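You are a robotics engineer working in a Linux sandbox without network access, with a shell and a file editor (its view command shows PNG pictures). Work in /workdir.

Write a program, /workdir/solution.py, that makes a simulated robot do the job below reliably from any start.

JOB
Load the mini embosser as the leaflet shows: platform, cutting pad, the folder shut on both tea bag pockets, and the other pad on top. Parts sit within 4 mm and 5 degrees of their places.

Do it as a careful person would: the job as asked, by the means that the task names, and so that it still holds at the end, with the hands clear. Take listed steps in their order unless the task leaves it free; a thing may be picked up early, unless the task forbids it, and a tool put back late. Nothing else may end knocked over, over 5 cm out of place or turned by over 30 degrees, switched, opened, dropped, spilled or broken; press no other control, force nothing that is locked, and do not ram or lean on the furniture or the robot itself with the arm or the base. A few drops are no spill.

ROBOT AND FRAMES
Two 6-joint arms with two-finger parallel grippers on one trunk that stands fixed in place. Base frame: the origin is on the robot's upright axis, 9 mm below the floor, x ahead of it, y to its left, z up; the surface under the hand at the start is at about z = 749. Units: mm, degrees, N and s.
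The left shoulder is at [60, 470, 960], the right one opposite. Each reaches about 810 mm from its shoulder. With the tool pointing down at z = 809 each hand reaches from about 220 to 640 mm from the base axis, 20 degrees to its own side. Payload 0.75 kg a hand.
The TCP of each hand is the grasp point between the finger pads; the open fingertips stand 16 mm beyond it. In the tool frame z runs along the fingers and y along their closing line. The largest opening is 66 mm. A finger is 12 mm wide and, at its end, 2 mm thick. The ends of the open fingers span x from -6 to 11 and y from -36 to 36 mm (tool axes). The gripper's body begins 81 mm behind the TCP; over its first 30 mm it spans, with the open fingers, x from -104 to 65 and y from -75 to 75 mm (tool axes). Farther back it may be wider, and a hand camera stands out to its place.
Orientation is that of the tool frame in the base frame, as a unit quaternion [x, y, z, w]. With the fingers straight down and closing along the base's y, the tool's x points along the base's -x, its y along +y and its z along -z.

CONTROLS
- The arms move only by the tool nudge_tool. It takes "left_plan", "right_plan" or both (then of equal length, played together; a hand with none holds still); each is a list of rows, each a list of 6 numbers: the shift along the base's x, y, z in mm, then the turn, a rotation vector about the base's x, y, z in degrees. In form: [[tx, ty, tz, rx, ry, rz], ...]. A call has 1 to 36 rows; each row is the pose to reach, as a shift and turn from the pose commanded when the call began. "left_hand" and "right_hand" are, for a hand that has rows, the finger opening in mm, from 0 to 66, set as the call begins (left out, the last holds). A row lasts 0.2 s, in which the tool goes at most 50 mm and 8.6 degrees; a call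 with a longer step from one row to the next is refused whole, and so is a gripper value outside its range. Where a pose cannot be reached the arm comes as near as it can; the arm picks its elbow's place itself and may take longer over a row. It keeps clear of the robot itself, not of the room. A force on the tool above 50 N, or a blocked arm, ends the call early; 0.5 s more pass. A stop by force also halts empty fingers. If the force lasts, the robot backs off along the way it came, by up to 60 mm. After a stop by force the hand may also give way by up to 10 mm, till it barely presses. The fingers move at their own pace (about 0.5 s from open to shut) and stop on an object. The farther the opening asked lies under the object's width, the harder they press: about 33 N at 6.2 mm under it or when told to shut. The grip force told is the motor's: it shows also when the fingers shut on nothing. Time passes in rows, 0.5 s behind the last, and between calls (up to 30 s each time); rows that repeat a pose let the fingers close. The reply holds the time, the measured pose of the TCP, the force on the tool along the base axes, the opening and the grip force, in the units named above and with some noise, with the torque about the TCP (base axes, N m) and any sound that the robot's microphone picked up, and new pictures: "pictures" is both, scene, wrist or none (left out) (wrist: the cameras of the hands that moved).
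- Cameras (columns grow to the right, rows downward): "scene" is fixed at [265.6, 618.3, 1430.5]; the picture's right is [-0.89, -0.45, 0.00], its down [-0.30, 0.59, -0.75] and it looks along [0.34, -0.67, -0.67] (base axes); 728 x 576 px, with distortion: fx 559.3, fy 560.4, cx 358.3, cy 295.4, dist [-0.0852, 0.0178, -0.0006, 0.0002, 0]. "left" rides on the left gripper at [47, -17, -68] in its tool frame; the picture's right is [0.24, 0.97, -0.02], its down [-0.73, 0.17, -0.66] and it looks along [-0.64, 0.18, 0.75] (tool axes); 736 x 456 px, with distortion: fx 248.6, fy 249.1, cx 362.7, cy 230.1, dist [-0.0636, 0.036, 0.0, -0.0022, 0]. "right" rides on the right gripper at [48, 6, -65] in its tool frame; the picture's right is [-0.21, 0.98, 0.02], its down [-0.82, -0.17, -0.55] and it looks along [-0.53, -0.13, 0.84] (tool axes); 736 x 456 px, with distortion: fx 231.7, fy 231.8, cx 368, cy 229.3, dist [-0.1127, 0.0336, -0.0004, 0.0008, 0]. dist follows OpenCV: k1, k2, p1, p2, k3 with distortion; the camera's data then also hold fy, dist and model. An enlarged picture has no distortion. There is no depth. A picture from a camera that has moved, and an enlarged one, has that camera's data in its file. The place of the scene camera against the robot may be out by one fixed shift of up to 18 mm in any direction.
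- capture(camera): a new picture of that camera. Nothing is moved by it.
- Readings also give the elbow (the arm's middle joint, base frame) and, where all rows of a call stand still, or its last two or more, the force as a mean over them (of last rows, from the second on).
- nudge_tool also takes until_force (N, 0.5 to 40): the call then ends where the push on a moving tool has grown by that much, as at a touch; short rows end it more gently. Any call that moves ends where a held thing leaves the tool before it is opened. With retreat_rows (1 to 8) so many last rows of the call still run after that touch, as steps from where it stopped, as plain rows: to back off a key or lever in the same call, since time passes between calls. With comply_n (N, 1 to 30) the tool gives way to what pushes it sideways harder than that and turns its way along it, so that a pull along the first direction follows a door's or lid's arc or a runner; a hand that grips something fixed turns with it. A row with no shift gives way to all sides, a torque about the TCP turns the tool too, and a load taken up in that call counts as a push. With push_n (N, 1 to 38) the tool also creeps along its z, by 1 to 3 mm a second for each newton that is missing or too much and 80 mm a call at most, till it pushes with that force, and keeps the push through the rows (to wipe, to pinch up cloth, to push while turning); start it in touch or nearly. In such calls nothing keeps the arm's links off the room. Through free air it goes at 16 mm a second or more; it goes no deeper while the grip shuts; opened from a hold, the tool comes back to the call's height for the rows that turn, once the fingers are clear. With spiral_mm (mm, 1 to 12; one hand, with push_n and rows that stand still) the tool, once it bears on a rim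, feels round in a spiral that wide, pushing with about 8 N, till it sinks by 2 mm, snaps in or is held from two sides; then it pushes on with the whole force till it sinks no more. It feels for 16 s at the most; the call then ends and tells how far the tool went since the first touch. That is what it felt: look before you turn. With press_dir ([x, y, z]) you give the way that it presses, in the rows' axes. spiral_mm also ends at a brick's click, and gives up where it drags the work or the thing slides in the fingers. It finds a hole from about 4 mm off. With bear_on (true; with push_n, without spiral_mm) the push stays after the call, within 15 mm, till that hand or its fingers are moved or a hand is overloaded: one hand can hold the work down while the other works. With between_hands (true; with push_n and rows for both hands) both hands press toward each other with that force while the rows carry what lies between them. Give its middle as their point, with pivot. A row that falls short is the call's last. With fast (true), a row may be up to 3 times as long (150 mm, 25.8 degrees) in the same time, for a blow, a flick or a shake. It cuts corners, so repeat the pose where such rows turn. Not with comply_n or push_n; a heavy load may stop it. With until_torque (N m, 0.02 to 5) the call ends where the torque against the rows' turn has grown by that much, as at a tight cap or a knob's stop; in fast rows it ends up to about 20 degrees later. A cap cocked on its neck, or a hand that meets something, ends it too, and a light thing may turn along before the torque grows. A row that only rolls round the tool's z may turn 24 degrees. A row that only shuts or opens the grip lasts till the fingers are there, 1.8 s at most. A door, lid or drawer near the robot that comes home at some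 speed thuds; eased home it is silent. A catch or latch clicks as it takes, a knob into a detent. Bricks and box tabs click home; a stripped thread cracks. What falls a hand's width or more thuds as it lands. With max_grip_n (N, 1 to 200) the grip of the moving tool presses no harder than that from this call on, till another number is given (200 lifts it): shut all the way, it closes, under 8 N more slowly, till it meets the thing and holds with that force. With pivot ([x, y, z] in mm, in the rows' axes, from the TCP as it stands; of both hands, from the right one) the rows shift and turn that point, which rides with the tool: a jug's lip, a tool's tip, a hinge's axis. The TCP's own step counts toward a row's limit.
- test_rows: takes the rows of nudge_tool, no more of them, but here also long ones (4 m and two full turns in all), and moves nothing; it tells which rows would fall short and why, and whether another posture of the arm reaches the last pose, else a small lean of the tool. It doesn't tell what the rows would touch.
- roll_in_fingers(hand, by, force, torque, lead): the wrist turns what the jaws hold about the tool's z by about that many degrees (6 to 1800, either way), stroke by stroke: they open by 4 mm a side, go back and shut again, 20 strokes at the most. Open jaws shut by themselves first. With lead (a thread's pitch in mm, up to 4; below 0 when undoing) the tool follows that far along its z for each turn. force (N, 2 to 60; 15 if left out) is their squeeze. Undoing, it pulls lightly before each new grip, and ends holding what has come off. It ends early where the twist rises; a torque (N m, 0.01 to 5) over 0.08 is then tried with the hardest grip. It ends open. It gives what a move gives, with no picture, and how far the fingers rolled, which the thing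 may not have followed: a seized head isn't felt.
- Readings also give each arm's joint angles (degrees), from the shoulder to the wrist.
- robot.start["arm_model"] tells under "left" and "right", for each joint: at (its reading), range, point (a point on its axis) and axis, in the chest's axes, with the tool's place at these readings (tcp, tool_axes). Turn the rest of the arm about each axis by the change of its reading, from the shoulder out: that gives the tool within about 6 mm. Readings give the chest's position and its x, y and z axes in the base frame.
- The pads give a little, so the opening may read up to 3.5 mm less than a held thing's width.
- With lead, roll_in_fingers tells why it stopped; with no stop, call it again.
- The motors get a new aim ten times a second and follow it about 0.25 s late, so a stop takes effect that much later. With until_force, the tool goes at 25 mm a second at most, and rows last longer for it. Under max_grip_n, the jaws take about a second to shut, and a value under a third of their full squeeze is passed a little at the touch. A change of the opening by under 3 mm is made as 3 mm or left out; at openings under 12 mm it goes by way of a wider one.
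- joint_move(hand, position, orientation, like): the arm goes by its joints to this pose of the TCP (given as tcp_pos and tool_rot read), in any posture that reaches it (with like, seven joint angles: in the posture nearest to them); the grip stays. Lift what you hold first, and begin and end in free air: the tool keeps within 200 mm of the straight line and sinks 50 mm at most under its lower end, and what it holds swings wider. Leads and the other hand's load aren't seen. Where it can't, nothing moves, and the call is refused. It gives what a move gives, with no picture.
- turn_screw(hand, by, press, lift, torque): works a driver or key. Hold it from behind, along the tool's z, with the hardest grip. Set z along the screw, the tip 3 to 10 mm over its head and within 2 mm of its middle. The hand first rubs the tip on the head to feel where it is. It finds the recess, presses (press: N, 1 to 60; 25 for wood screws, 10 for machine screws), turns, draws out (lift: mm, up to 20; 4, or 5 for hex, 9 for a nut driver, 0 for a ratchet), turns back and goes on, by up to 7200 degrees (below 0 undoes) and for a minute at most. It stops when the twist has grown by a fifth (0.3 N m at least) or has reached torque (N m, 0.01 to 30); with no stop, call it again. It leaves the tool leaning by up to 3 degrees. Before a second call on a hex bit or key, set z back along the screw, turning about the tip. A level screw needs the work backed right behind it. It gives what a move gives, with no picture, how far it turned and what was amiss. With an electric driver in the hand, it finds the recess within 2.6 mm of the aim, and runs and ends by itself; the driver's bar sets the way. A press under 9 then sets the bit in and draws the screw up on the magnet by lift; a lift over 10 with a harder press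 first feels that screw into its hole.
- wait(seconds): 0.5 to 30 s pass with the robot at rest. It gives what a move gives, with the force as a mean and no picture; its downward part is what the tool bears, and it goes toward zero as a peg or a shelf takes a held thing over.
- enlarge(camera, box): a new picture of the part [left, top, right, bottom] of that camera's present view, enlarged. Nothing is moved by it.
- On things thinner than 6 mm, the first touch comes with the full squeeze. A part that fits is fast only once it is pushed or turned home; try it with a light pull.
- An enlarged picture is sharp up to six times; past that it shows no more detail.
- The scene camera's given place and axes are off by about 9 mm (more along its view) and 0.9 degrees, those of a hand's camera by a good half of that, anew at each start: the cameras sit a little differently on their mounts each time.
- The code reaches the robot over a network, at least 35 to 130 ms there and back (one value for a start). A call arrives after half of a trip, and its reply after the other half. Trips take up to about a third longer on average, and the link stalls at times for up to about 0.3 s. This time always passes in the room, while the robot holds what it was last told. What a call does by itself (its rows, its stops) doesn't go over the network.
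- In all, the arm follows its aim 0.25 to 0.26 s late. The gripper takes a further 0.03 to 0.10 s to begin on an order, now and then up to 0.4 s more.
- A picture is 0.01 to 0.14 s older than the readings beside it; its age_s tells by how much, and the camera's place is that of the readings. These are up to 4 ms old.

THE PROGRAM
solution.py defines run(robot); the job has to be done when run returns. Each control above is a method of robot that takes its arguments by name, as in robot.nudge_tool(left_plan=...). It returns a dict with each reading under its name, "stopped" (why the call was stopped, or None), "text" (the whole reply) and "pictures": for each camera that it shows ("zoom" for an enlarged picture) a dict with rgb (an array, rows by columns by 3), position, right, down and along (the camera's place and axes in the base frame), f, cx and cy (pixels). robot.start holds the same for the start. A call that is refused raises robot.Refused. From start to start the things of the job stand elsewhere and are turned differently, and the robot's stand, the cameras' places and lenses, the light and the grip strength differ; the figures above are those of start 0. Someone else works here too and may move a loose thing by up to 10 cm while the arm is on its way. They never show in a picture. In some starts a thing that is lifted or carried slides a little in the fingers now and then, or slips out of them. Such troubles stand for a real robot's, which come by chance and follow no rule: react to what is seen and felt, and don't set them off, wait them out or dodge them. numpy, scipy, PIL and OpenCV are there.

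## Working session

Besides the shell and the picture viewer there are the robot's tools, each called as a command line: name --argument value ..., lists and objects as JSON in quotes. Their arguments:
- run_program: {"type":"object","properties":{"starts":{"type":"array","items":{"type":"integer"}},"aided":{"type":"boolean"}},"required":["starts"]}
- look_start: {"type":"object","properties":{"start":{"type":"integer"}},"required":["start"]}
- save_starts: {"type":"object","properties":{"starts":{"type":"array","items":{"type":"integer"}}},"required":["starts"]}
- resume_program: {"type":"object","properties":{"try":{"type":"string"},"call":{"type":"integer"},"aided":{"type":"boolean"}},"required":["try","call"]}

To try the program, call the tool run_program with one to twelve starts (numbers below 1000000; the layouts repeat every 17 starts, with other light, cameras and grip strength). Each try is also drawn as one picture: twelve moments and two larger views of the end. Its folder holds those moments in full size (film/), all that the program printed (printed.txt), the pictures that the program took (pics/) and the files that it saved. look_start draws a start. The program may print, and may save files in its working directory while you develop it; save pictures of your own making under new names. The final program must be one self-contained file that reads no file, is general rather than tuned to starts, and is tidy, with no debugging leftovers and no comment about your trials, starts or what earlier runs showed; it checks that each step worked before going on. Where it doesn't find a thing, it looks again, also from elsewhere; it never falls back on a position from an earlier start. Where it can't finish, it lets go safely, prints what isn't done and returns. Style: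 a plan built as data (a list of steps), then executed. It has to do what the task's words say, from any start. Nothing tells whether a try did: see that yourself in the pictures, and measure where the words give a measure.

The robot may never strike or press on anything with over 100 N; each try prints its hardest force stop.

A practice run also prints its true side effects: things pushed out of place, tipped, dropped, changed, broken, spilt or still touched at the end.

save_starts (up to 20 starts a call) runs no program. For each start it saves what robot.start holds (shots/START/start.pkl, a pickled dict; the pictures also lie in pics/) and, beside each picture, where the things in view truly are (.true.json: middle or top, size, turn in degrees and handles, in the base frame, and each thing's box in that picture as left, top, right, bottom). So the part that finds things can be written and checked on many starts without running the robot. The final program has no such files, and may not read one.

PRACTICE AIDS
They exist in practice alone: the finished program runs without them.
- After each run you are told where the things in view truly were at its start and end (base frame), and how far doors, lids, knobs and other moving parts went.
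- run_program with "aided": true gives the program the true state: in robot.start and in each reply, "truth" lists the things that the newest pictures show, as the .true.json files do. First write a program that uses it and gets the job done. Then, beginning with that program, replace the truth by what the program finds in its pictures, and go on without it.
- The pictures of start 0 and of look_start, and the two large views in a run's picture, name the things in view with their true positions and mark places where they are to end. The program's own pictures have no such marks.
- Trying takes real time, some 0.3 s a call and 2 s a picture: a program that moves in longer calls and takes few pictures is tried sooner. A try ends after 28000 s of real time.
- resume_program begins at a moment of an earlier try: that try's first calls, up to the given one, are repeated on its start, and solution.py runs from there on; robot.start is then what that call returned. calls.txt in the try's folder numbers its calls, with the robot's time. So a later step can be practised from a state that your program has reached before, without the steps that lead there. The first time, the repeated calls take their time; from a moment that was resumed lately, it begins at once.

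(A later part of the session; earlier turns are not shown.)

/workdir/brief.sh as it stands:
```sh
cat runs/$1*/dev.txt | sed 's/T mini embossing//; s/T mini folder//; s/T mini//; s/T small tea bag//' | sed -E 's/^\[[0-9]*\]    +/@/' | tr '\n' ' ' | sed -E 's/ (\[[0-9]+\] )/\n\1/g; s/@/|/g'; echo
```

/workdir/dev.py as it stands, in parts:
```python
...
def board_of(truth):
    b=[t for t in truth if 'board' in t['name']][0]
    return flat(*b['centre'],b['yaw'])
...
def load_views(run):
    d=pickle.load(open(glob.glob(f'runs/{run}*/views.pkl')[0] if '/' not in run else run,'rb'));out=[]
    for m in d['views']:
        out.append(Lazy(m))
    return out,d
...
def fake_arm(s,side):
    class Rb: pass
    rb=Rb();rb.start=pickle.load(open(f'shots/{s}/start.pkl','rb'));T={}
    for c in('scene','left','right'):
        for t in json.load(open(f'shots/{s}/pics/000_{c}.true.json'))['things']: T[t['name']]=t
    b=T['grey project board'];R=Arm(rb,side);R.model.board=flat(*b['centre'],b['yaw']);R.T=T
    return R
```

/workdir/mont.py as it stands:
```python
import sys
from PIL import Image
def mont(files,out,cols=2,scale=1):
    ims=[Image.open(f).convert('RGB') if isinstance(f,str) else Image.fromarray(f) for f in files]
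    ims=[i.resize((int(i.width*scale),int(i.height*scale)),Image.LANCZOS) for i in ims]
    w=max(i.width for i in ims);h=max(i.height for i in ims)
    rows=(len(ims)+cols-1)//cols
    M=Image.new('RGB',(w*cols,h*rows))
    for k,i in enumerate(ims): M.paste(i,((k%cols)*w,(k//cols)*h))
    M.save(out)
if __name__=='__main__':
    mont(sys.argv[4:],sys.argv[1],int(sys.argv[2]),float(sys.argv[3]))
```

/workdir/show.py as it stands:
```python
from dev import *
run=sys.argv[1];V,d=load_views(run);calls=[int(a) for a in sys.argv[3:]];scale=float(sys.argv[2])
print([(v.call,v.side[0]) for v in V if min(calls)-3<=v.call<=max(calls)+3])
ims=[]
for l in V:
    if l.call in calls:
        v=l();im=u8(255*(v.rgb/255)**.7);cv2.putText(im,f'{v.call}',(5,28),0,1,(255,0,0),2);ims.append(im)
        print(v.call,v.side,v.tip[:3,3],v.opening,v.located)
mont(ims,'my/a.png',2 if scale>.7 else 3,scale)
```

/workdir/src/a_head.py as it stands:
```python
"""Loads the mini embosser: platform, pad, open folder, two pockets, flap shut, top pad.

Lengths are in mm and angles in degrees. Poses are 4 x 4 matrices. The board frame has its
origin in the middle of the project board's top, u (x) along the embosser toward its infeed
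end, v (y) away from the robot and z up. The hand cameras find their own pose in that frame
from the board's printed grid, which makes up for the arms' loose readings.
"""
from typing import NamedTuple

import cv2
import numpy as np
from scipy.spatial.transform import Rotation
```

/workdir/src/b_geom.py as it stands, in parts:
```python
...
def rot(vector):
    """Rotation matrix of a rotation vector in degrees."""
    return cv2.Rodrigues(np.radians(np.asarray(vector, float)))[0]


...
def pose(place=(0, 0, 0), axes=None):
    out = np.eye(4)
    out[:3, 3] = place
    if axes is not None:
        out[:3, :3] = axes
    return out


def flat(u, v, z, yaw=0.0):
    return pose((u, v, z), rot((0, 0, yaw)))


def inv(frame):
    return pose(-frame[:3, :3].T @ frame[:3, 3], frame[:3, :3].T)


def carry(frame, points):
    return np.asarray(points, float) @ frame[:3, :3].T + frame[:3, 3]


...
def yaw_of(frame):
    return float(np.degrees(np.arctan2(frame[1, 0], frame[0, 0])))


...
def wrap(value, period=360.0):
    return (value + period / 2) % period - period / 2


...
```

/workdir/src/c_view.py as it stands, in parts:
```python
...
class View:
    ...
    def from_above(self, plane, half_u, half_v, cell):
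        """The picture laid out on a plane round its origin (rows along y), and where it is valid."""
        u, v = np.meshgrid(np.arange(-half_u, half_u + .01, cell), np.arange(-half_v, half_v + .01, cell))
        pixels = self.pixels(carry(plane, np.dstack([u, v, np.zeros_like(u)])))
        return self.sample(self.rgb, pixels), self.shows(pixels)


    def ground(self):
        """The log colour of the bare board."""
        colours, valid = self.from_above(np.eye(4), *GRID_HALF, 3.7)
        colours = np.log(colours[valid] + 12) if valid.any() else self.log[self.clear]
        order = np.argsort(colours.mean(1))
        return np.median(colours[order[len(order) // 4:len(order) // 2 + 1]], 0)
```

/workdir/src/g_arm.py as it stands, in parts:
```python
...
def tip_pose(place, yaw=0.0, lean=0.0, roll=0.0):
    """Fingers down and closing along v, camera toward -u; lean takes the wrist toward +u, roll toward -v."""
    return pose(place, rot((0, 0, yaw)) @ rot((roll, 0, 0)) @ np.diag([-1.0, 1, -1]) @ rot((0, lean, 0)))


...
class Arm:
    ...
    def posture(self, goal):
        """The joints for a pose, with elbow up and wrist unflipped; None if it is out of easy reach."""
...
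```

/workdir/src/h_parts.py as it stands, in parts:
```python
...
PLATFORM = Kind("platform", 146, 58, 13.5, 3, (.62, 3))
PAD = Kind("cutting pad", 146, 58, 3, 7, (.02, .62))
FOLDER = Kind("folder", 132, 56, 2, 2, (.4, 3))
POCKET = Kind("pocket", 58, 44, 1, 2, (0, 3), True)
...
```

run_program --starts '[3,6,0,12]' --aided true

```text
start 3: the program ran to its end; ended at 142 s after 69 calls; force stops 0; side effects: mini folder is still touched; picture: runs/029_start3/film.png
truly, at the start (base frame, mm): mini platform middle [568.0, -313.0, 755.0], turned 99.0 degrees; mini cutting pad middle [479.0, -321.0, 760.0], turned -88.0 degrees; mini embossing folder middle [339.0, 125.0, 761.0], turned 92.0 degrees; small tea bag pocket middle [349.0, -33.0, 759.0], turned -82.0 degrees; small tea bag pocket middle [356.0, -147.0, 759.0], turned -90.0 degrees; mini cutting pad middle [376.0, -327.0, 760.0], turned -86.0 degrees; mini folder flap middle [282.0, 123.0, 761.0], turned to 180.0 degrees (shut 0.0, open 180.0); mini crank middle [512.0, -6.0, 814.0], turned to -0.0 degrees (shut 0.0, open 360.0); grey project board middle [463.0, -101.0, 748.0], turned -87.0 degrees; mini embosser middle [535.0, -34.0, 797.0], turned -87.0 degrees; mini roller middle [533.0, -12.0, 767.0], turned to -0.0 degrees (shut 0.0, open 360.0)
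truly, at the end (base frame, mm): mini platform middle [539.0, -111.0, 785.0], turned 93.0 degrees; mini cutting pad middle [538.0, -112.0, 793.0], turned -87.0 degrees; mini embossing folder middle [338.0, 117.0, 826.0], turned 95.0 degrees; small tea bag pocket middle [354.0, -47.0, 759.0], turned -71.0 degrees; small tea bag pocket middle [356.0, -147.0, 759.0], turned -90.0 degrees; mini cutting pad middle [376.0, -327.0, 760.0], turned -86.0 degrees; mini folder flap middle [281.0, 116.0, 818.0], turned to 180.0 degrees (shut 0.0, open 180.0); grey project board middle [463.0, -101.0, 748.0], turned -87.0 degrees; mini crank middle [512.0, -6.0, 814.0], turned to -0.0 degrees (shut 0.0, open 360.0); mini embosser middle [535.0, -34.0, 797.0], turned -87.0 degrees; mini roller middle [533.0, -12.0, 767.0], turned to -0.0 degrees (shut 0.0, open 360.0); leaflet middle [771.0, 13.0, 869.0], turned -101.0 degrees
truly, parts that move: mini folder flap turns from 0 (shut) to 180 (open) degrees: 180 at the start, 172 to 180 on the way, 180 at the end; mini crank turns from 0 (shut) to 360 (open) degrees: -0 at the start, -0 to -0 on the way, -0 at the end; mini roller turns from 0 (shut) to 360 (open) degrees: -0 at the start, -0 to -0 on the way, -0 at the end
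t, L, R)
    ~~~~~~~~~~~^^^^^^^^^^^^^
  File "solution.py", line 1051, in folder_part
    L.move(shifted(H @ G, z=15), H @ G, look=True); L.settle(H @ G, (3, 3, 3))
    ~~~~~~^^^^^^^^^^^^^^^^^^^^^^^^^^^^^^^^^^^^^^^^
  File "solution.py", line 668, in move
    raise Trouble(f"the {self.side} arm cannot reach {np.round(via[:3, 3])}")
<run_path>.Trouble: the left arm cannot reach [-107. -115.  131.]

start 6: the program ran to its end; ended at 151 s after 73 calls; force stops 0; side effects: mini folder is still touched; picture: runs/029_start6/film.png
truly, at the start (base frame, mm): mini platform middle [502.0, -410.0, 758.0], turned 81.0 degrees; mini cutting pad middle [417.0, -393.0, 763.0], turned -97.0 degrees; mini embossing folder middle [351.0, 73.0, 764.0], turned 84.0 degrees; small tea bag pocket middle [336.0, -88.0, 762.0], turned -91.0 degrees; small tea bag pocket middle [324.0, -202.0, 762.0], turned -99.0 degrees; mini cutting pad middle [315.0, -382.0, 763.0], turned -95.0 degrees; mini folder flap middle [295.0, 78.0, 764.0], turned to 180.0 degrees (shut 0.0, open 180.0); mini crank middle [501.0, -88.0, 817.0], turned to -0.0 degrees (shut 0.0, open 360.0); mini embosser middle [518.0, -120.0, 800.0], turned -96.0 degrees; mini roller middle [521.0, -97.0, 770.0], turned to -0.0 degrees (shut 0.0, open 360.0); grey project board middle [437.0, -174.0, 751.0], turned -96.0 degrees
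truly, at the end (base frame, mm): mini platform middle [509.0, -196.0, 788.0], turned 84.0 degrees; mini cutting pad middle [510.0, -197.0, 796.0], turned -96.0 degrees; mini embossing folder middle [369.0, -14.0, 854.0], turned 135.0 degrees; small tea bag pocket middle [336.0, -88.0, 762.0], turned -91.0 degrees; small tea bag pocket middle [324.0, -202.0, 762.0], turned -99.0 degrees; mini cutting pad middle [315.0, -382.0, 763.0], turned -95.0 degrees; mini folder flap middle [344.0, -59.0, 878.0], turned to 180.0 degrees (shut 0.0, open 180.0); grey project board middle [437.0, -174.0, 751.0], turned -96.0 degrees; mini crank middle [501.0, -88.0, 817.0], turned to -0.0 degrees (shut 0.0, open 360.0); mini roller middle [521.0, -97.0, 770.0], turned to -0.0 degrees (shut 0.0, open 360.0); mini embosser middle [518.0, -120.0, 800.0], turned -96.0 degrees; leaflet middle [762.0, -121.0, 872.0], turned -90.0 degrees
truly, parts that move: mini folder flap turns from 0 (shut) to 180 (open) degrees: 180 at the start, 180 to 180 on the way, 180 at the end; mini crank turns from 0 (shut) to 360 (open) degrees: -0 at the start, -0 to -0 on the way, -0 at the end; mini roller turns from 0 (shut) to 360 (open) degrees: -0 at the start, -0 to -0 on the way, -0 at the end
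look=True); L.settle(H @ G, (3, 3, 3))
                                                    ~~~~~~~~^^^^^^^^^^^^^^^^^^
  File "solution.py", line 766, in settle
    self.move(goal, step=8)
    ~~~~~~~~~^^^^^^^^^^^^^^
  File "solution.py", line 668, in move
    raise Trouble(f"the {self.side} arm cannot reach {np.round(via[:3, 3])}")
<run_path>.Trouble: the left arm cannot reach [-148. -124.  137.]

start 0: the program ran to its end; ended at 142 s after 63 calls; force stops 0; side effects: mini folder is still touched; picture: runs/029_start0/film.png
truly, at the start (base frame, mm): mini platform middle [603.0, -328.0, 768.0], turned 96.0 degrees; mini cutting pad middle [505.0, -263.0, 772.0], turned -89.0 degrees; mini embossing folder middle [374.0, 188.0, 774.0], turned 93.0 degrees; small tea bag pocket middle [384.0, 29.0, 771.0], turned -83.0 degrees; small tea bag pocket middle [387.0, -86.0, 771.0], turned -91.0 degrees; mini cutting pad middle [402.0, -266.0, 772.0], turned -88.0 degrees; mini folder flap middle [317.0, 185.0, 774.0], turned to 180.0 degrees (shut 0.0, open 180.0); mini crank middle [548.0, 50.0, 827.0], turned to -0.0 degrees (shut 0.0, open 360.0); grey project board middle [496.0, -43.0, 761.0], turned -88.0 degrees; mini embosser middle [570.0, 21.0, 810.0], turned -88.0 degrees; mini roller middle [569.0, 44.0, 780.0], turned to -0.0 degrees (shut 0.0, open 360.0)
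truly, at the end (base frame, mm): mini platform middle [573.0, -55.0, 798.0], turned 92.0 degrees; mini cutting pad middle [571.0, -56.0, 806.0], turned -89.0 degrees; mini embossing folder middle [415.0, 51.0, 852.0], turned 152.0 degrees; small tea bag pocket middle [384.0, 29.0, 771.0], turned -83.0 degrees; small tea bag pocket middle [387.0, -86.0, 771.0], turned -91.0 degrees; mini cutting pad middle [402.0, -266.0, 772.0], turned -88.0 degrees; mini folder flap middle [392.0, -1.0, 856.0], turned to 180.0 degrees (shut 0.0, open 180.0); mini crank middle [548.0, 50.0, 827.0], turned to -0.0 degrees (shut 0.0, open 360.0); grey project board middle [496.0, -43.0, 761.0], turned -88.0 degrees; mini embosser middle [570.0, 21.0, 810.0], turned -88.0 degrees; mini roller middle [569.0, 44.0, 780.0], turned to -0.0 degrees (shut 0.0, open 360.0); leaflet middle [797.0, 34.0, 881.0], turned -90.0 degrees
truly, parts that move: mini folder flap turns from 0 (shut) to 180 (open) degrees: 180 at the start, 173.3 to 180 on the way, 180 at the end; mini crank turns from 0 (shut) to 360 (open) degrees: -0 at the start, -0 to -0 on the way, -0 at the end; mini roller turns from 0 (shut) to 360 (open) degrees: -0 at the start, -0 to -0 on the way, -0 at the end
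look=True); L.settle(H @ G, (3, 3, 3))
                                                    ~~~~~~~~^^^^^^^^^^^^^^^^^^
  File "solution.py", line 766, in settle
    self.move(goal, step=8)
    ~~~~~~~~~^^^^^^^^^^^^^^
  File "solution.py", line 668, in move
    raise Trouble(f"the {self.side} arm cannot reach {np.round(via[:3, 3])}")
<run_path>.Trouble: the left arm cannot reach [ -98. -115.  134.]

start 12: the program ran to its end; ended at 81 s after 25 calls; force stops 0; side effects: none; picture: runs/029_start12/film.png
truly, at the start (base frame, mm): mini platform middle [595.0, -225.0, 763.0], turned 81.0 degrees; mini cutting pad middle [506.0, -286.0, 768.0], turned -86.0 degrees; mini embossing folder middle [349.0, 158.0, 769.0], turned -85.0 degrees; small tea bag pocket middle [368.0, -1.0, 767.0], turned -80.0 degrees; small tea bag pocket middle [378.0, -116.0, 767.0], turned -88.0 degrees; mini cutting pad middle [403.0, -294.0, 768.0], turned -84.0 degrees; grey project board middle [484.0, -67.0, 756.0], turned -85.0 degrees; mini folder flap middle [405.0, 162.0, 769.0], turned to 180.0 degrees (shut 0.0, open 180.0); mini crank middle [530.0, 29.0, 822.0], turned to -0.0 degrees (shut 0.0, open 360.0); mini embosser middle [554.0, 2.0, 805.0], turned -85.0 degrees; mini roller middle [552.0, 24.0, 775.0], turned to -0.0 degrees (shut 0.0, open 360.0)
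truly, at the end (base frame, mm): mini platform middle [595.0, -229.0, 763.0], turned 81.0 degrees; mini cutting pad middle [506.0, -286.0, 768.0], turned -86.0 degrees; mini embossing folder middle [349.0, 158.0, 769.0], turned -85.0 degrees; small tea bag pocket middle [365.0, 5.0, 767.0], turned -74.0 degrees; small tea bag pocket middle [378.0, -116.0, 767.0], turned -88.0 degrees; mini cutting pad middle [403.0, -294.0, 768.0], turned -84.0 degrees; grey project board middle [484.0, -67.0, 756.0], turned -85.0 degrees; mini folder flap middle [405.0, 162.0, 769.0], turned to 180.0 degrees (shut 0.0, open 180.0); mini embosser middle [554.0, 2.0, 805.0], turned -85.0 degrees; mini roller middle [552.0, 24.0, 775.0], turned to -0.0 degrees (shut 0.0, open 360.0); mini crank middle [530.0, 29.0, 822.0], turned to -0.0 degrees (shut 0.0, open 360.0); leaflet middle [787.0, -2.0, 877.0], turned -80.0 degrees
truly, parts that move: mini folder flap turns from 0 (shut) to 180 (open) degrees: 180 at the start, 180 to 180 on the way, 180 at the end; mini crank turns from 0 (shut) to 360 (open) degrees: -0 at the start, -0 to -0 on the way, -0 at the end; mini roller turns from 0 (shut) to 360 (open) degrees: -0 at the start, -0 to -0 on the way, -0 at the end
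  ~~~~~~~~~~~^^^^^^^^^^^^^^^^^^^^^^^^^^^^^
  File "solution.py", line 704, in follow
    reply = self.send(commands, grip, look, **options)
  File "solution.py", line 732, in send
    raise Trouble(f"the {side} arm was stopped: {reply['stopped']}")
<run_path>.Trouble: the right arm was stopped: stopped in row 6 (right hand): the held thing left the tool; the commanded pose is now the measured one
```

```bash
cd /workdir && for s in 3 6 0 12; do echo == $s; ./brief.sh 029_start$s | grep -v -E "^\[[0-9]+\] (left|right) (True|first)" | cut -c1-330; done
```

```text
== 3
[8] [ 18.78 -43.6   -5.45  -0.15   0.23   3.06   0.08  -0.01   0.06   0.64   0.33  -2.62  -1.1   -0.46  -2.51   0.23  -0.41   0.35] 1
[17] [ 28.34 -48.07  -3.26   0.06  -0.22   2.66   0.1   -0.24   0.11  -2.54  -0.32   5.1    0.77   2.29 -16.53  -0.24  -0.47  -0.06] 1
[25] platform [218.14  93.08  13.5 ] open 57.3 32.4 tip [ 0.61  0.84 -0.11 -0.08 -0.07 -0.13]
[34] held |platform [14. 75. 38.] -179.0 0 
[36] put [ 0.07 -0.07  1.3  -0.01 -0.04  0.08] 65.9 |platform [14. 75. 37.] -180.0 0  |folder [-232. -112.   13.] 179.0 0  |flap [-233. -169.   13.]   180.0
[44] cutting pad [220.58   3.06  13.  ] open 57.8 2.5 tip [ 0.5   0.13 -0.49 -0.19 -0.06  0.08]
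[53] held |cutting pad [15. 74. 46.] 0.0 0 
[55] put [ 0.21 -0.63  2.74 -0.2  -0.1   0.2 ] 65.9 |cutting pad [15. 74. 45.] 0.0 0  |folder [-232. -112.   13.] 179.0 0  |cutting pad [221. -99.  12.] 1.0 0  |flap [-233. -169.   13.]   180.0
[58] checkpoint pad
[59] [-232.94 -111.37   14.  ] -1.293574229368048
[64] under [ 0.02  0.66 -0.37 -0.19 -0.15 -0.02] |folder [-232. -112.   13.] 179.0 0  |flap [-233. -169.   13.]   180.0
[66] pinched 7.6 |folder [-228. -113.   17.] 179.0 7  |flap [-229. -170.   15.]   172.0
[68] lifted 1.1 [-228.35 -113.08   79.82] |folder [-224. -113.   78.] -178.0 25  |flap [-226. -170.   70.]   180.0
[69] Traceback (most recent call last):   File "solution.py", line 934, in dev_run     try: body(Logged(robot))          ~~~~^^^^^^^^^^^^^^^   File "solution.py", line 1089, in body     folder_part(robot, L, R); lay_part(robot, L, R)     ~~~~~~~~~~~^^^^^^^^^^^^^   File "solution.py", line 1051, in folder_part     L.move(shifted(
[69] cpu 5.809949860000001 
== 6
[8] [   1.52 -115.73   -2.11   -0.06   -0.13   -6.17   -0.55    0.09   -0.27    1.69   -1.24   -1.09    5.37    1.34   -0.6    -0.07   -0.05    0.25] 1
[17] [  -1.2  -107.29    0.37   -0.17   -0.55   -4.94    0.48   -0.41   -0.37    1.52   -1.17    2.34   -2.17   -3.83    3.33   -0.39   -0.38   -0.03] 1
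[23] platform [227.74  89.08  13.5 ] open 57.2 27.5 tip [ 1.67  1.46  0.47  0.22 -0.1  -0.07]
[31] held |platform [15. 74. 37.] -180.0 0 
[33] put [-0.28 -0.44  0.63 -0.34  0.08 -0.23] 66.0 |platform [15. 74. 37.] -180.0 0  |folder [-236. -120.   25.] -180.0 25  |flap [-236. -172.    1.]   180.0
[43] cutting pad [220.77   3.23  13.  ] open 57.9 2.6 tip [-0.49 -0.72 -0.5  -0.18 -0.11  0.13]
[51] held |cutting pad [15. 75. 47.] 0.0 0  |cutting pad [ 220. -100.   12.] 1.0 0 
[53] put [ 0.3   0.23  2.95  0.01 -0.    0.23] 66.0 |cutting pad [15. 75. 45.] 0.0 0  |folder [-236. -120.   25.] -180.0 25  |cutting pad [ 220. -100.   12.] 1.0 0  |flap [-236. -172.    1.]   180.0
[56] checkpoint pad
[57] [-235.32 -124.07   14.  ] -0.07531376822666402
[64] under [-0.5  -0.32  1.61 -0.14 -0.08 -0.24] |folder [-236. -120.   25.] -180.0 25  |flap [-236. -172.    1.]   180.0
[66] pinched 8.1 |folder [-235. -118.   20.] -180.0 10  |flap [-235. -174.   10.]   180.0
[68] lifted 1.1 [-229.16 -124.41   80.2 ] |folder [-229. -119.   80.] -178.0 25  |flap [-230. -174.   71.]   180.0
[73] Traceback (most recent call last):   File "solution.py", line 934, in dev_run     try: body(Logged(robot))          ~~~~^^^^^^^^^^^^^^^   File "solution.py", line 1089, in body     folder_part(robot, L, R); lay_part(robot, L, R)     ~~~~~~~~~~~^^^^^^^^^^^^^   File "solution.py", line 1051, in folder_part     L.move(shifted(
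[73] cpu 6.0682321980000005 
== 0
[8] [53.51 26.24 11.52 -0.2  -0.06  2.22  0.36 -0.21  0.03 -4.    3.13 -2.05 -4.77  3.89 -1.21  0.12  0.06 -0.06] 1
[17] [62.52 11.7   6.72  0.17  0.21  1.07  0.11  0.28 -0.11 -1.83 -1.07 -3.21 -2.58  1.68 -2.26  0.02  0.23 -0.  ] 1
[24] platform [287.43 100.03  13.5 ] open 57.0 32.3 tip [ 1.26  0.5   0.43  0.05 -0.19 -0.18]
[30] held |platform [16. 76. 37.] -180.0 0 
[32] put [-0.55  0.24  1.4  -0.09 -0.02 -0.1 ] 66.0 |platform [15. 76. 37.] -180.0 0  |folder [-235. -114.   13.] -179.0 0  |flap [-234. -171.   13.]   180.0
[39] cutting pad [220.56   3.26  13.  ] open 57.7 2.6 tip [-0.06  0.44 -0.29  0.26 -0.06  0.05]
[46] held |cutting pad [16. 75. 46.] 0.0 0  |cutting pad [ 220. -102.   11.] 0.0 0 
[48] put [-0.09 -0.23  2.73  0.02  0.19 -0.11] 66.0 |cutting pad [16. 75. 45.] -1.0 0  |folder [-235. -114.   13.] -179.0 0  |cutting pad [ 220. -102.   11.] 0.0 0  |flap [-234. -171.   13.]   180.0
[51] checkpoint pad
[52] [-235.6  -116.18   14.  ] 1.5423662458186271
[57] under [-0.99  0.02  0.54 -0.11  0.05 -0.33] |folder [-235. -114.   13.] -179.0 0  |flap [-234. -171.   13.]   180.0
[59] pinched 6.9 |folder [-231. -114.   17.] -179.0 7  |flap [-230. -171.   14.]   173.3
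[61] lifted 0.9 [-229.01 -118.89   78.15] |folder [-224. -116.   75.] -177.0 25  |flap [-225. -172.   68.]   180.0
[63] Traceback (most recent call last):   File "solution.py", line 934, in dev_run     try: body(Logged(robot))          ~~~~^^^^^^^^^^^^^^^   File "solution.py", line 1089, in body     folder_part(robot, L, R); lay_part(robot, L, R)     ~~~~~~~~~~~^^^^^^^^^^^^^   File "solution.py", line 1051, in folder_part     L.move(shifted(
[63] cpu 5.920726888 
== 12
[8] [ 37.36 -15.73   0.52   0.11   0.01   3.71   0.24   0.02   0.06   2.26  -1.1    1.16   4.94  -0.57  -9.72  -0.36   0.05   0.02] 1
[17] [43.77 -8.07  4.33  0.   -0.18  4.74 -0.04 -0.01 -0.35 -0.2   0.77 -3.3  -2.03  4.87 -2.58 -0.43 -0.17 -0.51] 1
[24] platform [167.13  97.56  13.5 ] open 57.1 32.6 tip [-0.1   1.12 -0.39  0.14  0.19  0.07]
[25] !! stopped in row 6 (right hand): the held thing left the tool; the commanded pose is now the measured one []
[25] Traceback (most recent call last):   File "solution.py", line 934, in dev_run     try: body(Logged(robot))          ~~~~^^^^^^^^^^^^^^^   File "solution.py", line 1088, in body     L, R = first_part(robot)            ~~~~~~~~~~^^^^^^^   File "solution.py", line 1026, in first_part     put(robot, R, PLATFORM, flat(15, 75, 43
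[25] cpu 3.293717208 
```

View /workdir/runs/029_start6/film.png

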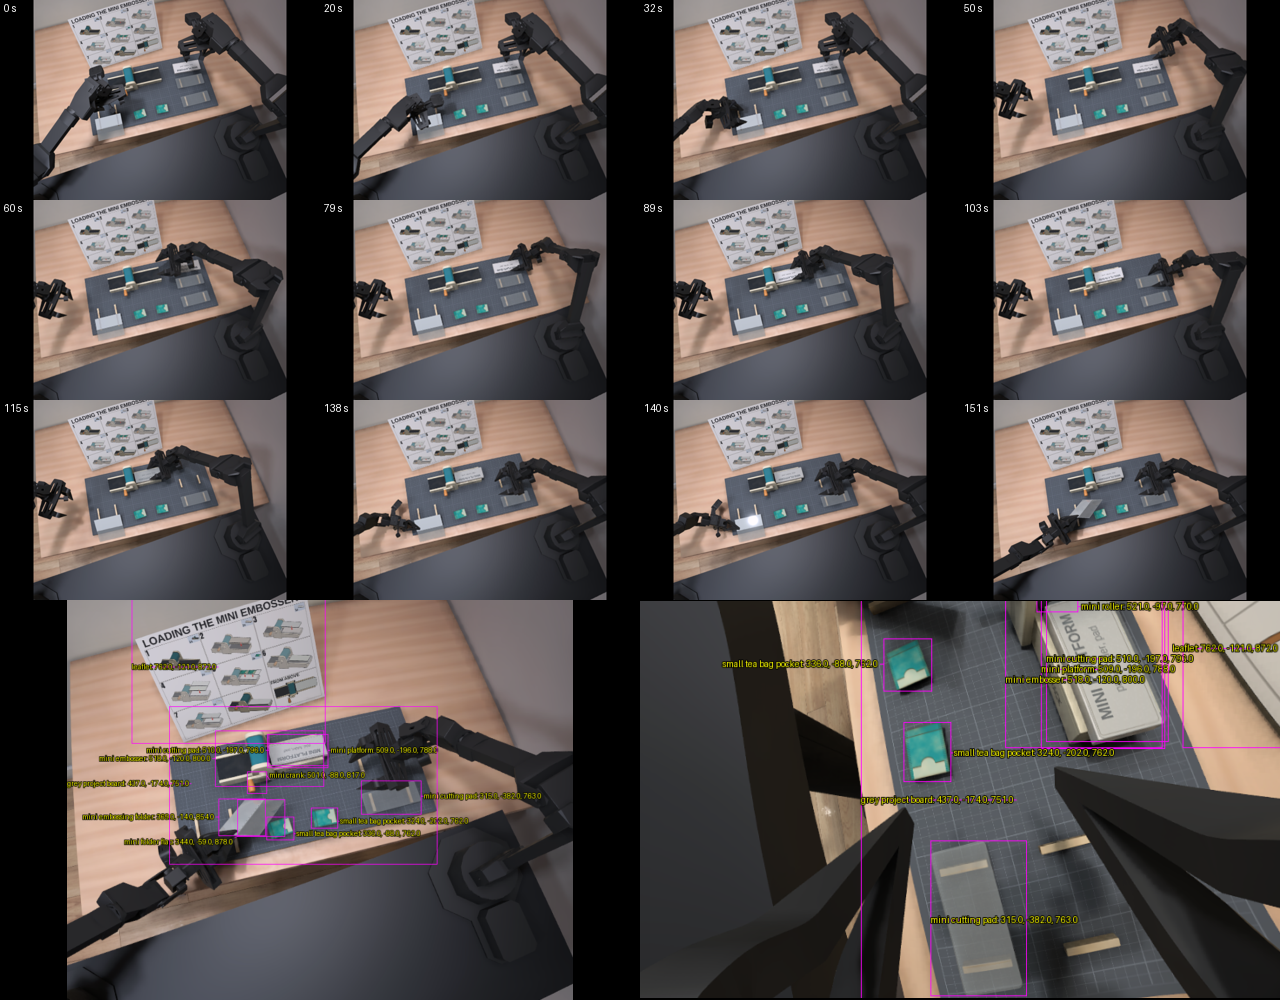

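```bash
cd /workdir && cat > t.py <<'E'
from dev import *
for s,cs in ((6,(70,71,72,73)),(0,(62,63)),(12,(24,25))):
    V,d=load_views(f'029_start{s}')
    for c,n,r in d['replies']:
        if c in cs and n=='nudge_tool': print(s,c,r['text'].split('\n')[0][:300],r['left_joint angles'],r['left_tcp_pos'],r['left_elbow'],r['right_opening'],r['right_force'])
V,d=load_views('029_start6');B=inv(board_of(d['start']['truth']))
last=None
for c,n,r in d['replies']:
    for t in r.get('truth') or []:
        if 'embossing' in t['name'] and t['centre']!=last: last=t['centre'];print(c,r.get('t'),carry(B,last).round(),t['tilt'])
E
python3 t.py
```

```text
6 70 t: 146.7 [60.8, 25.7, 0.0, 102.4, 77.0, 4.8, 32.6] [325.5, -39.3, 893.5] [149.9, 309.9, 1204.9] 66.0 [9.4, 3.2, -5.2]
6 71 t: 148.1 [61.2, 27.8, 0.0, 102.4, 98.4, 4.1, 10.6] [325.0, -40.9, 877.3] [152.8, 301.1, 1198.3] 66.0 [9.5, 2.4, -4.6]
6 72 t: 148.9 [61.2, 27.8, 0.0, 102.4, 109.4, 4.0, -0.6] [326.5, -42.1, 879.1] [152.8, 301.1, 1198.3] 66.0 [9.1, 2.9, -4.0]
6 73 t: 151.0 [58.0, 23.2, 0.0, 122.9, 169.0, 37.0, -45.4] [320.3, 11.0, 896.9] [151.9, 324.2, 1212.0] 66.0 [9.9, 2.7, -4.5]
0 63 t: 141.7 [50.2, 13.0, 0.0, 119.9, 144.8, 1.3, -27.5] [374.4, 89.3, 901.3] [140.1, 374.1, 1239.0] 66.0 [13.1, 4.9, -1.9]
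12 24 t: 78.7 [25.1, 7.4, 0.0, 98.1, 7.8, 75.5, 85.1] [396.7, 283.9, 971.5] [148.9, 429.0, 1250.1] 57.1 [2.4, -0.4, 4.1]
12 25 t: 80.9 [25.1, 7.4, 0.0, 98.1, 7.8, 75.5, 85.1] [396.7, 283.9, 971.6] [148.9, 429.0, 1250.1] 50.0 [4.1, -0.2, -0.2]
1 5.4 [-237. -111.   13.] 0
23 78.6 [-236. -120.   25.] 25
66 139.7 [-235. -118.   20.] 10
68 143.2 [-229. -119.   80.] 25
70 146.7 [-111.  -75.   97.] 44
71 148.1 [-111.  -75.   80.] 44
72 148.9 [-110.  -74.   81.] 44
73 151.0 [-152.  -84.  103.] 42
```

```bash
cd /workdir
./brief.sh 024 | cut -c1-250 | head -24; python3 show.py 024_start1 0.66 76 78 80 82 84 86 87 88 89 90 91
```

```text
[1] [-237.53 -116.56   14.  ] 4.07917133410264
[6] under [ 0.26  0.1   0.33  0.15 -0.23 -0.22] |folder [-237. -117.   13.] 4.0 0  |flap [-241.  -60.   13.]   180.0
[8] pinched 8.1 |folder [-233. -116.   16.] 4.0 5  |flap [-237.  -59.   21.]   180.0
[10] lifted 1.0 [-234.31 -117.4    76.61] |folder [-230. -117.   73.] 6.0 25  |flap [-233.  -60.   81.]   180.0
[13] offered 1.0 [ -89.78 -114.32   65.85] [-83.84 -89.26 116.71] [  44.07   36.87  107.72  100.63   55.61 -114.69] |folder [ -85. -114.   64.] 0.0 65  |flap [-79. -89. 115.]   180.0
[17] handover [-0.58  0.48  0.42 -0.28  0.36 -0.12] [ 34.14  25.12 117.58  85.7   56.14  72.27]
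[19] 1.0 32.7 [-0.8   0.76  0.52 -0.28  0.36 -0.12] |folder [ -85. -114.   64.] 0.0 65  |flap [-79. -89. 115.]   180.0 |folder [ -85. -114.   64.] 0.0 65  |flap [-79. -89. 115.]   180.0
[24] checkpoint handed
[25] before |cutting pad [15. 75. 45.] -1.0 0  |folder [29. 17. 62.] 0.0 90  |cutting pad [ 220. -101.   12.] 1.0 0  |flap [ 28.  16. 119.]   180.0
[27] swept |cutting pad [15. 76. 45.] -1.0 0  |folder [24. 77. 56.] -1.0 14  |cutting pad [ 220. -101.   12.] 1.0 0  |flap [ 23. 106.  92.]   103.7
[31] low |cutting pad [15. 76. 45.] -1.0 0  |folder [21. 75. 50.] -1.0 3  |cutting pad [ 220. -101.   12.] 1.0 0  |flap [ 21. 105.  82.]   93.5
[33] free |folder [20. 73. 48.] 0.0 0  |flap [ 21. 105.  78.]   93.8
[35] away |folder [20. 73. 48.] 0.0 0  |flap [ 21. 105.  78.]   93.8
[36] checkpoint laid
[46] pocket [ -89.51 -108.64   11.  ] open 43.1 0.0 tip [-1.51  0.36  0.69  0.28  0.32  0.55]
[54] held |pocket [-59. -53.   1.] -2.0 0  |pocket [  40. -110.   11.] -3.0 0 
[56] put [ 0.48  0.03  4.83  0.07  0.16 -0.09] 49.0 |folder [ 16. 113.  41.] -3.0 40  |pocket [-59. -53.   1.] -2.0 0  |pocket [  40. -110.   11.] -3.0 0  |flap [ 19. 157.   6.]   176.0
[65] pocket [  40.34 -109.91   11.  ] open 43.3 0.6 tip [-0.03 -0.76 -0.5   0.05  0.08  0.35]
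[75] held |pocket [-59. -53.   1.] -2.0 0  |pocket [46. 73. 64.] -1.0 22 
[77] put [-0.08  0.26  4.19  0.09  0.09 -0.15] 49.1 |folder [ 16. 112.  40.] -3.0 40  |pocket [-59. -53.   1.] -2.0 0  |pocket [46. 74. 54.] -1.0 19  |flap [ 19. 157.   6.]   176.0
[79] checkpoint filled
[79] cpu 4.386479105 
[(75, 'r'), (78, 'r')]
78 right [46.64 60.66 89.92] 49.1 True
```

View /workdir/my/a.png

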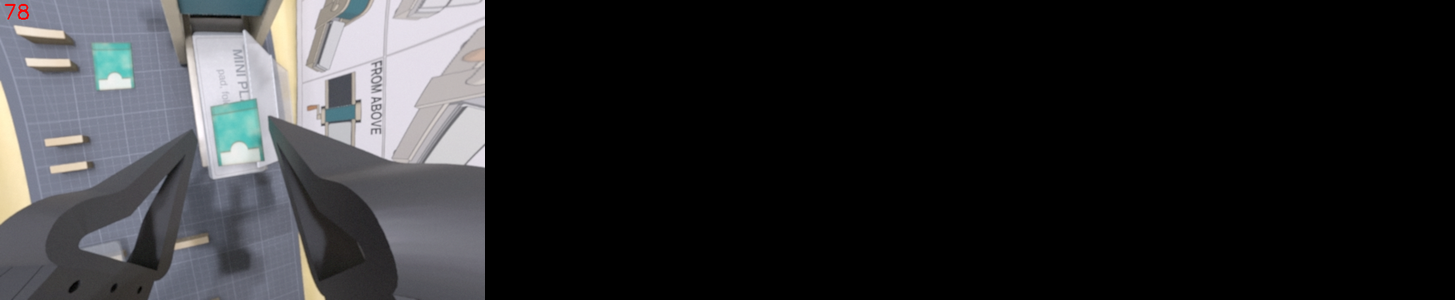

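```bash
cd /workdir && python3 show.py 024_start1 0.66 6 10 12 15 17 21 25 27 31 33 35 37
```

```text
[(3, 'l'), (6, 'l'), (8, 'l'), (10, 'l'), (12, 'l'), (15, 'r'), (17, 'r'), (21, 'l'), (25, 'r'), (27, 'r'), (31, 'r'), (33, 'r'), (35, 'r'), (38, 'r'), (40, 'r')]
6 left [-288.53 -110.39   14.28] 23.5 True
10 left [-280.38 -111.01   97.25] 1.0 True
12 left [-137.92 -108.04   84.11] 1.0 True
15 right [ -1.84 -72.23 148.42] 39.9 True
17 right [-53.84 -85.54 120.36] 39.9 True
21 left [-192.31 -100.34  102.58] 30.0 True
25 right [ 52.4   16.74 128.22] 1.0 True
27 right [ 47.01 106.71 102.21] 1.0 True
31 right [ 44.36 105.18  91.41] 1.0 True
33 right [ 44.54 104.14  91.33] 14.0 True
35 right [ 83.56 103.21 121.57] 14.0 True
```

View /workdir/my/a.png

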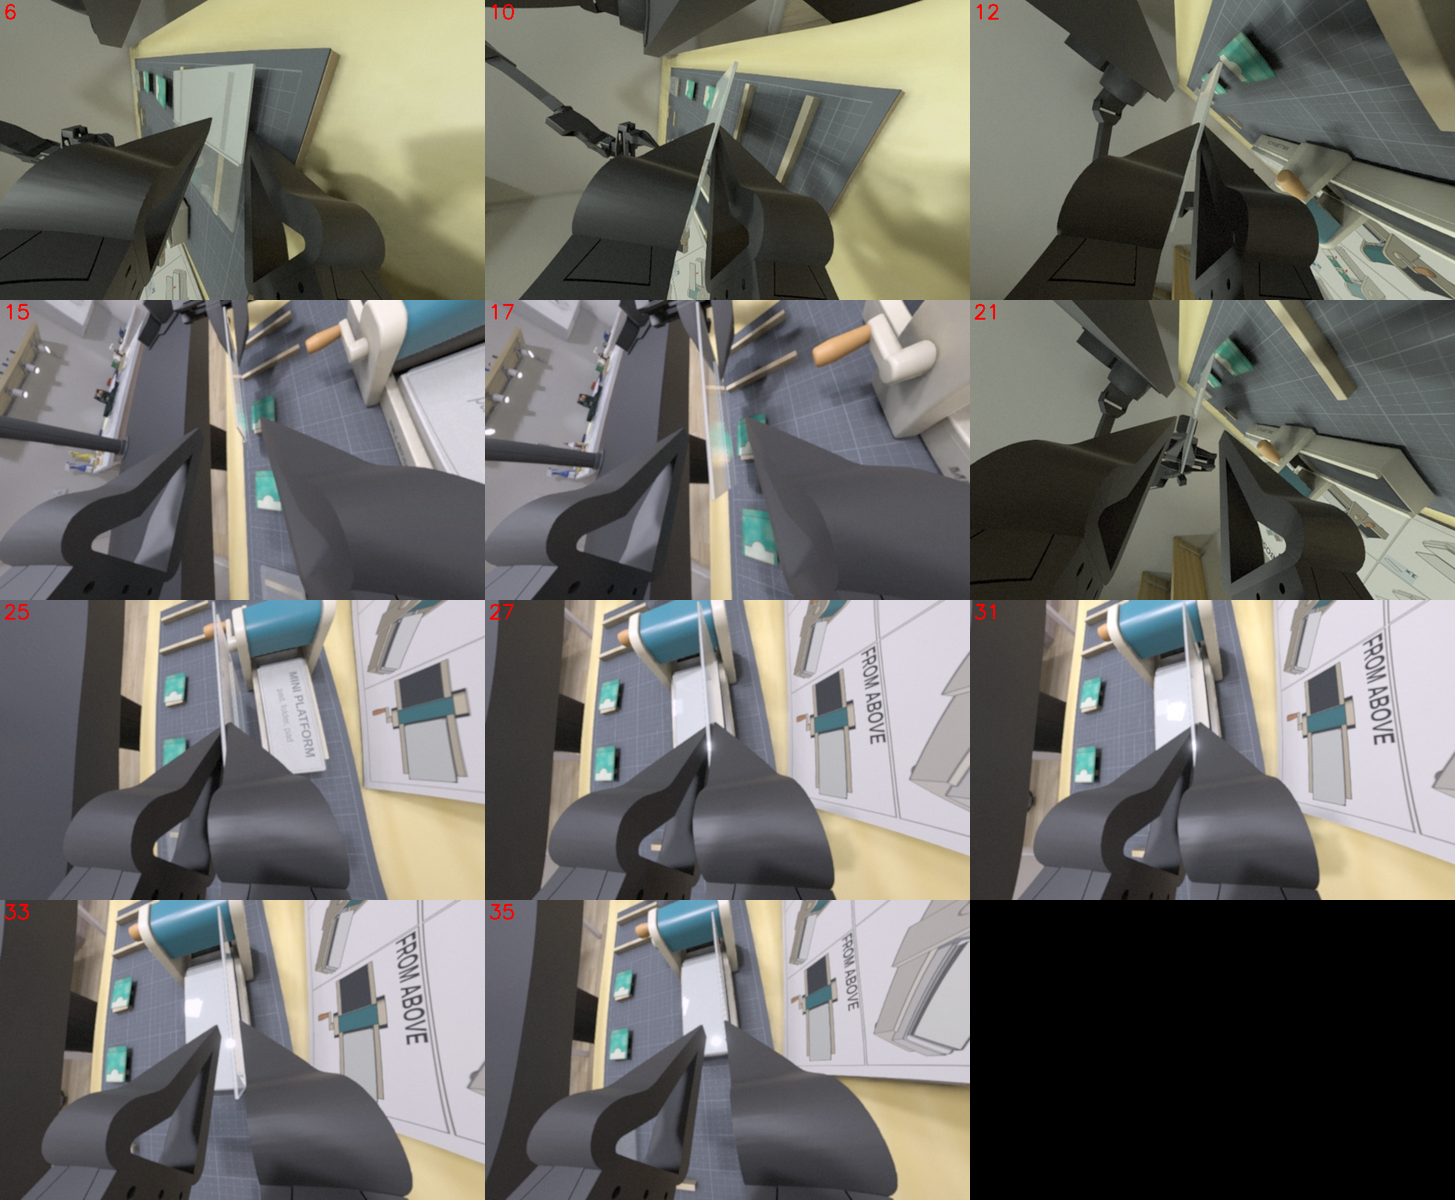

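```bash
cd /workdir && cat > t.py <<'E'
from dev import *
import itertools
def turned(*vs):
    out = np.eye(4)
    for v in vs: out = out @ pose((0, 0, 0), rot(v))
    return out
R=fake_arm(10,'right');print(R.chain.limits.T, R.chain.points)
t=time.time()
for s in range(17):
    R=fake_arm(s,'right');T=R.T;b=T['grey project board'];B=inv(R.model.board)
    p=T['mini platform'];c=carry(B,p['centre']);P=flat(c[0],c[1],13.5,wrap(p['yaw']-b['yaw']))
    out=[]
    for flip in (0,180):
      for lean in (42,20,0):
        ok=[roll for roll in (0,4,-4,8,-8,12,-12) if R.posture(P@tip_pose((0,0,-4),flip,lean,roll)) is not None]
        out.append(ok[0] if ok else None)
    def minroll(f):
        for roll in range(0,50,2):
            if R.posture(f(roll)) is not None: return roll
    print(s,c[:2].round(),round(yaw_of(P)),out,'| stage',minroll(lambda r:tip_pose((270,75,10),180,0,r)),minroll(lambda r:tip_pose((285,75,10),0,42,r)),'| plat',minroll(lambda r:tip_pose((30,75,40),0,42,r)),'pad',minroll(lambda r:tip_pose((15,75,46),0,42,r)),
      'flap',minroll(lambda r:pose((15,103.5,53),rot((90+r,0,0)))@turned((-90,0,0))@tip_pose((30,2,36),0,50)),'pocket',minroll(lambda r:tip_pose((-21,72,66),0,35,r)),'cage',minroll(lambda r:tip_pose((23,111,95),0,40,r)))
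print(time.time()-t)
E
python3 t.py
```

```text
[[-175. -104.    2. -175. -105. -175.]
 [ 175.   70.  178.  175.  126.  175.]] [[  60.1 -470.   912.1]
 [  60.1 -470.   960.1]
 [ 124.3 -358.3 1237.5]
 [ 223.7 -185.4 1252.2]
 [ 273.4  -98.9 1259.6]
 [ 272.8 -100.2 1154.9]]
0 [289.  97.] -176 [-8, 0, 0, 0, 0, 0] | stage 0 0 | plat 0 pad 0 flap 0 pocket 4 cage 8
1 [251. 105.] 0 [0, 0, 0, 0, 0, 0] | stage 0 0 | plat 0 pad 0 flap 0 pocket 0 cage 0
2 [190. 119.] 169 [None, None, -4, 0, 0, 4] | stage 0 0 | plat 0 pad 0 flap 0 pocket 0 cage 2
3 [217.  94.] -174 [0, 0, 0, 0, 0, 0] | stage 0 0 | plat 0 pad 0 flap 0 pocket 0 cage 0
4 [288. 126.] 9 [0, 0, 0, 0, 0, 0] | stage 0 0 | plat 0 pad 0 flap 0 pocket 0 cage 0
5 [226.  83.] -3 [0, 0, 0, 0, 0, 0] | stage 0 0 | plat 0 pad 0 flap 0 pocket 0 cage 0
6 [228.  89.] 177 [0, 0, 0, 0, 0, 0] | stage 0 0 | plat 0 pad 0 flap 0 pocket 0 cage 0
7 [227.  89.] 172 [-12, 0, 0, 0, 0, 0] | stage 0 0 | plat 0 pad 0 flap 0 pocket 0 cage 0
8 [295. 151.] 20 [None, 12, 4, -4, 0, -4] | stage 0 0 | plat 0 pad 0 flap 0 pocket 0 cage 0
9 [325. 128.] 37 [0, 0, 0, 0, 0, 0] | stage 0 0 | plat 0 pad 0 flap 0 pocket 0 cage 0
10 [226.  95.] 169 [None, None, -4, 0, 0, 4] | stage 0 0 | plat 6 pad 8 flap 10 pocket 16 cage 20
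11 [221.  86.] -178 [0, 0, 0, 0, 0, 0] | stage 0 0 | plat 0 pad 0 flap 0 pocket 0 cage 0
12 [167.  97.] 166 [None, None, 0, 0, 0, 0] | stage 0 0 | plat 0 pad 0 flap 0 pocket 0 cage 4
13 [213.  92.] 176 [None, 0, 0, 0, 0, 0] | stage 0 0 | plat 0 pad 0 flap 0 pocket 0 cage 0
14 [243. 111.] 176 [-4, 0, 0, 0, 0, 0] | stage 0 0 | plat 0 pad 0 flap 0 pocket 0 cage 0
15 [278. 148.] -79 [0, 4, 8, None, None, 0] | stage 0 0 | plat 0 pad 0 flap 0 pocket 0 cage 0
16 [ 48. -26.] -176 [0, 0, 0, 0, 0, 0] | stage 0 0 | plat 0 pad 0 flap 0 pocket 0 cage 0
1.9255969524383545
```

```bash
cd /workdir && ls runs/*/views.pkl | tr '\n' ' '; cat > t.py <<'E'
from dev import *
K={'mini platform':PLATFORM,'mini cutting pad':PAD,'mini embossing folder':FOLDER,'small tea bag pocket':POCKET}
rows={}
for run in ('029_start3','029_start6','029_start0','029_start12','017_start1'):
    V,d=load_views(run);b=[t for t in d['start']['truth'] if 'board' in t['name']][0];B=inv(board_of(d['start']['truth']))
    for l in V:
        if l.call>18: break
        v=l();g=v.ground()
        for t in v.truth or []:
            if t['name'] not in K or t['tilt']: continue
            k=K[t['name']];c=carry(B,t['centre']);P=flat(c[0],c[1],c[2]+k.thickness/2,t['yaw']-b['yaw'])
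            for name,Q in ((k.name,P),)+((('flap',P@pose((0,57,0))),) if k is FOLDER else ()):
                im,ok=v.from_above(Q,k.length/2-3,k.width/2-3,2)
                if ok.mean()>.6:
                    col=np.median(np.log(im[ok]+12),0)-g
                    rows.setdefault((name,run),[]).append([col.mean(),col[1]-col[0],col[2]-col[0],np.exp(g).mean()-12])
for k in sorted(rows):
    a=np.array(rows[k]);print(k,len(a),'shade',a[:,0].min().round(2),np.median(a[:,0]).round(2),a[:,0].max().round(2),'g-r',np.median(a[:,1]).round(2),'b-r',np.median(a[:,2]).round(2),'ground',a[:,3].min().round(),a[:,3].max().round())
E
python3 t.py; python3 show.py 029_start3 0.5 2 3 4 5 6 7 8 10 11 12 13 14 15 16 17
```

```text
runs/009_start0/views.pkl runs/009_start13/views.pkl runs/010_start0/views.pkl runs/011_start3/views.pkl runs/012_start3/views.pkl runs/013_start3/views.pkl runs/014_start3/views.pkl runs/015_start3/views.pkl runs/016_start3/views.pkl runs/017_start1/views.pkl runs/018_start1/views.pkl runs/019_start1/views.pkl runs/020_start1/views.pkl runs/021_start1/views.pkl runs/022_start1/views.pkl runs/023_start1/views.pkl runs/024_start1/views.pkl runs/025_start1/views.pkl runs/026_start1/views.pkl runs/027_start1/views.pkl runs/028_start1/views.pkl runs/029_start0/views.pkl runs/029_start12/views.pkl runs/029_start3/views.pkl runs/029_start6/views.pkl ('cutting pad', '017_start1') 11 shade 0.2 0.22 0.31 g-r -0.02 b-r -0.08 ground 67.0 98.0
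('cutting pad', '029_start0') 8 shade 0.11 0.19 0.29 g-r -0.03 b-r -0.09 ground 82.0 112.0
('cutting pad', '029_start12') 8 shade 0.07 0.12 0.2 g-r -0.01 b-r -0.07 ground 81.0 97.0
('cutting pad', '029_start3') 8 shade 0.17 0.21 0.22 g-r -0.03 b-r -0.09 ground 72.0 95.0
('cutting pad', '029_start6') 8 shade 0.13 0.2 0.29 g-r -0.03 b-r -0.08 ground 72.0 116.0
('flap', '017_start1') 6 shade 0.24 0.32 0.32 g-r -0.02 b-r -0.08 ground 67.0 96.0
('flap', '029_start0') 6 shade 0.37 0.42 0.59 g-r -0.04 b-r -0.29 ground 63.0 98.0
('flap', '029_start12') 7 shade 0.21 0.28 0.43 g-r -0.01 b-r -0.08 ground 75.0 96.0
('flap', '029_start3') 9 shade 0.53 0.59 0.73 g-r -0.06 b-r -0.19 ground 64.0 89.0
('flap', '029_start6') 10 shade 0.41 0.52 0.68 g-r -0.1 b-r -0.24 ground 82.0 129.0
('folder', '017_start1') 9 shade 0.72 0.78 0.85 g-r -0.02 b-r -0.09 ground 67.0 96.0
('folder', '029_start0') 9 shade 0.56 0.62 0.77 g-r -0.02 b-r -0.09 ground 63.0 98.0
('folder', '029_start12') 9 shade 0.66 0.7 0.84 g-r -0.01 b-r -0.08 ground 75.0 96.0
('folder', '029_start3') 9 shade 0.71 0.77 0.9 g-r -0.03 b-r -0.09 ground 64.0 89.0
('folder', '029_start6') 10 shade 0.63 0.71 0.89 g-r -0.03 b-r -0.09 ground 82.0 129.0
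('platform', '017_start1') 4 shade 0.38 0.63 0.75 g-r -0.06 b-r -0.16 ground 67.0 96.0
('platform', '029_start0') 2 shade 0.52 0.58 0.64 g-r -0.06 b-r -0.12 ground 82.0 112.0
('platform', '029_start12') 4 shade 0.2 0.81 0.86 g-r -0.04 b-r -0.13 ground 81.0 97.0
('platform', '029_start3') 3 shade 0.25 0.79 0.82 g-r -0.07 b-r -0.14 ground 72.0 92.0
('platform', '029_start6') 4 shade 0.37 0.6 0.77 g-r -0.07 b-r -0.15 ground 72.0 116.0
('pocket', '017_start1') 13 shade -0.19 0.38 0.43 g-r 0.6 b-r 0.4 ground 67.0 98.0
('pocket', '029_start0') 11 shade -0.53 0.29 0.44 g-r 0.69 b-r 0.48 ground 70.0 112.0
('pocket', '029_start12') 15 shade -0.66 0.37 0.56 g-r 0.52 b-r 0.49 ground 81.0 97.0
('pocket', '029_start3') 14 shade -0.35 0.35 0.44 g-r 0.58 b-r 0.44 ground 70.0 95.0
('pocket', '029_start6') 15 shade -0.4 0.23 0.34 g-r 0.68 b-r 0.61 ground 77.0 119.0
[(1, 'l'), (2, 'l'), (3, 'l'), (4, 'l'), (5, 'l'), (7, 'l'), (8, 'l'), (10, 'r'), (11, 'r'), (12, 'r'), (13, 'r'), (15, 'r'), (16, 'r'), (17, 'r'), (19, 'r')]
2 left [-232.6   -99.97  129.41] 65.9 True
3 left [-261.54  -58.85  100.03] 65.9 True
4 left [-234.69 -100.46  112.66] 65.9 True
5 left [-235.71 -109.6    98.99] 65.9 True
7 left [-234.06 -101.49   87.98] 65.9 True
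8 left [-232.85 -115.47   71.28] 65.9 True
10 right [ 92.51 -46.93 160.27] 65.9 True
11 right [218.08 -40.71 128.07] 65.9 True
12 right [241.56 100.54 122.45] 65.9 True
13 right [176.79  37.44 107.81] 65.9 True
15 right [ 49.87  59.48 117.86] 65.9 True
16 right [-60.27 -99.42 100.27] 65.9 True
17 right [  41.3  -100.96   78.11] 65.9 True
```

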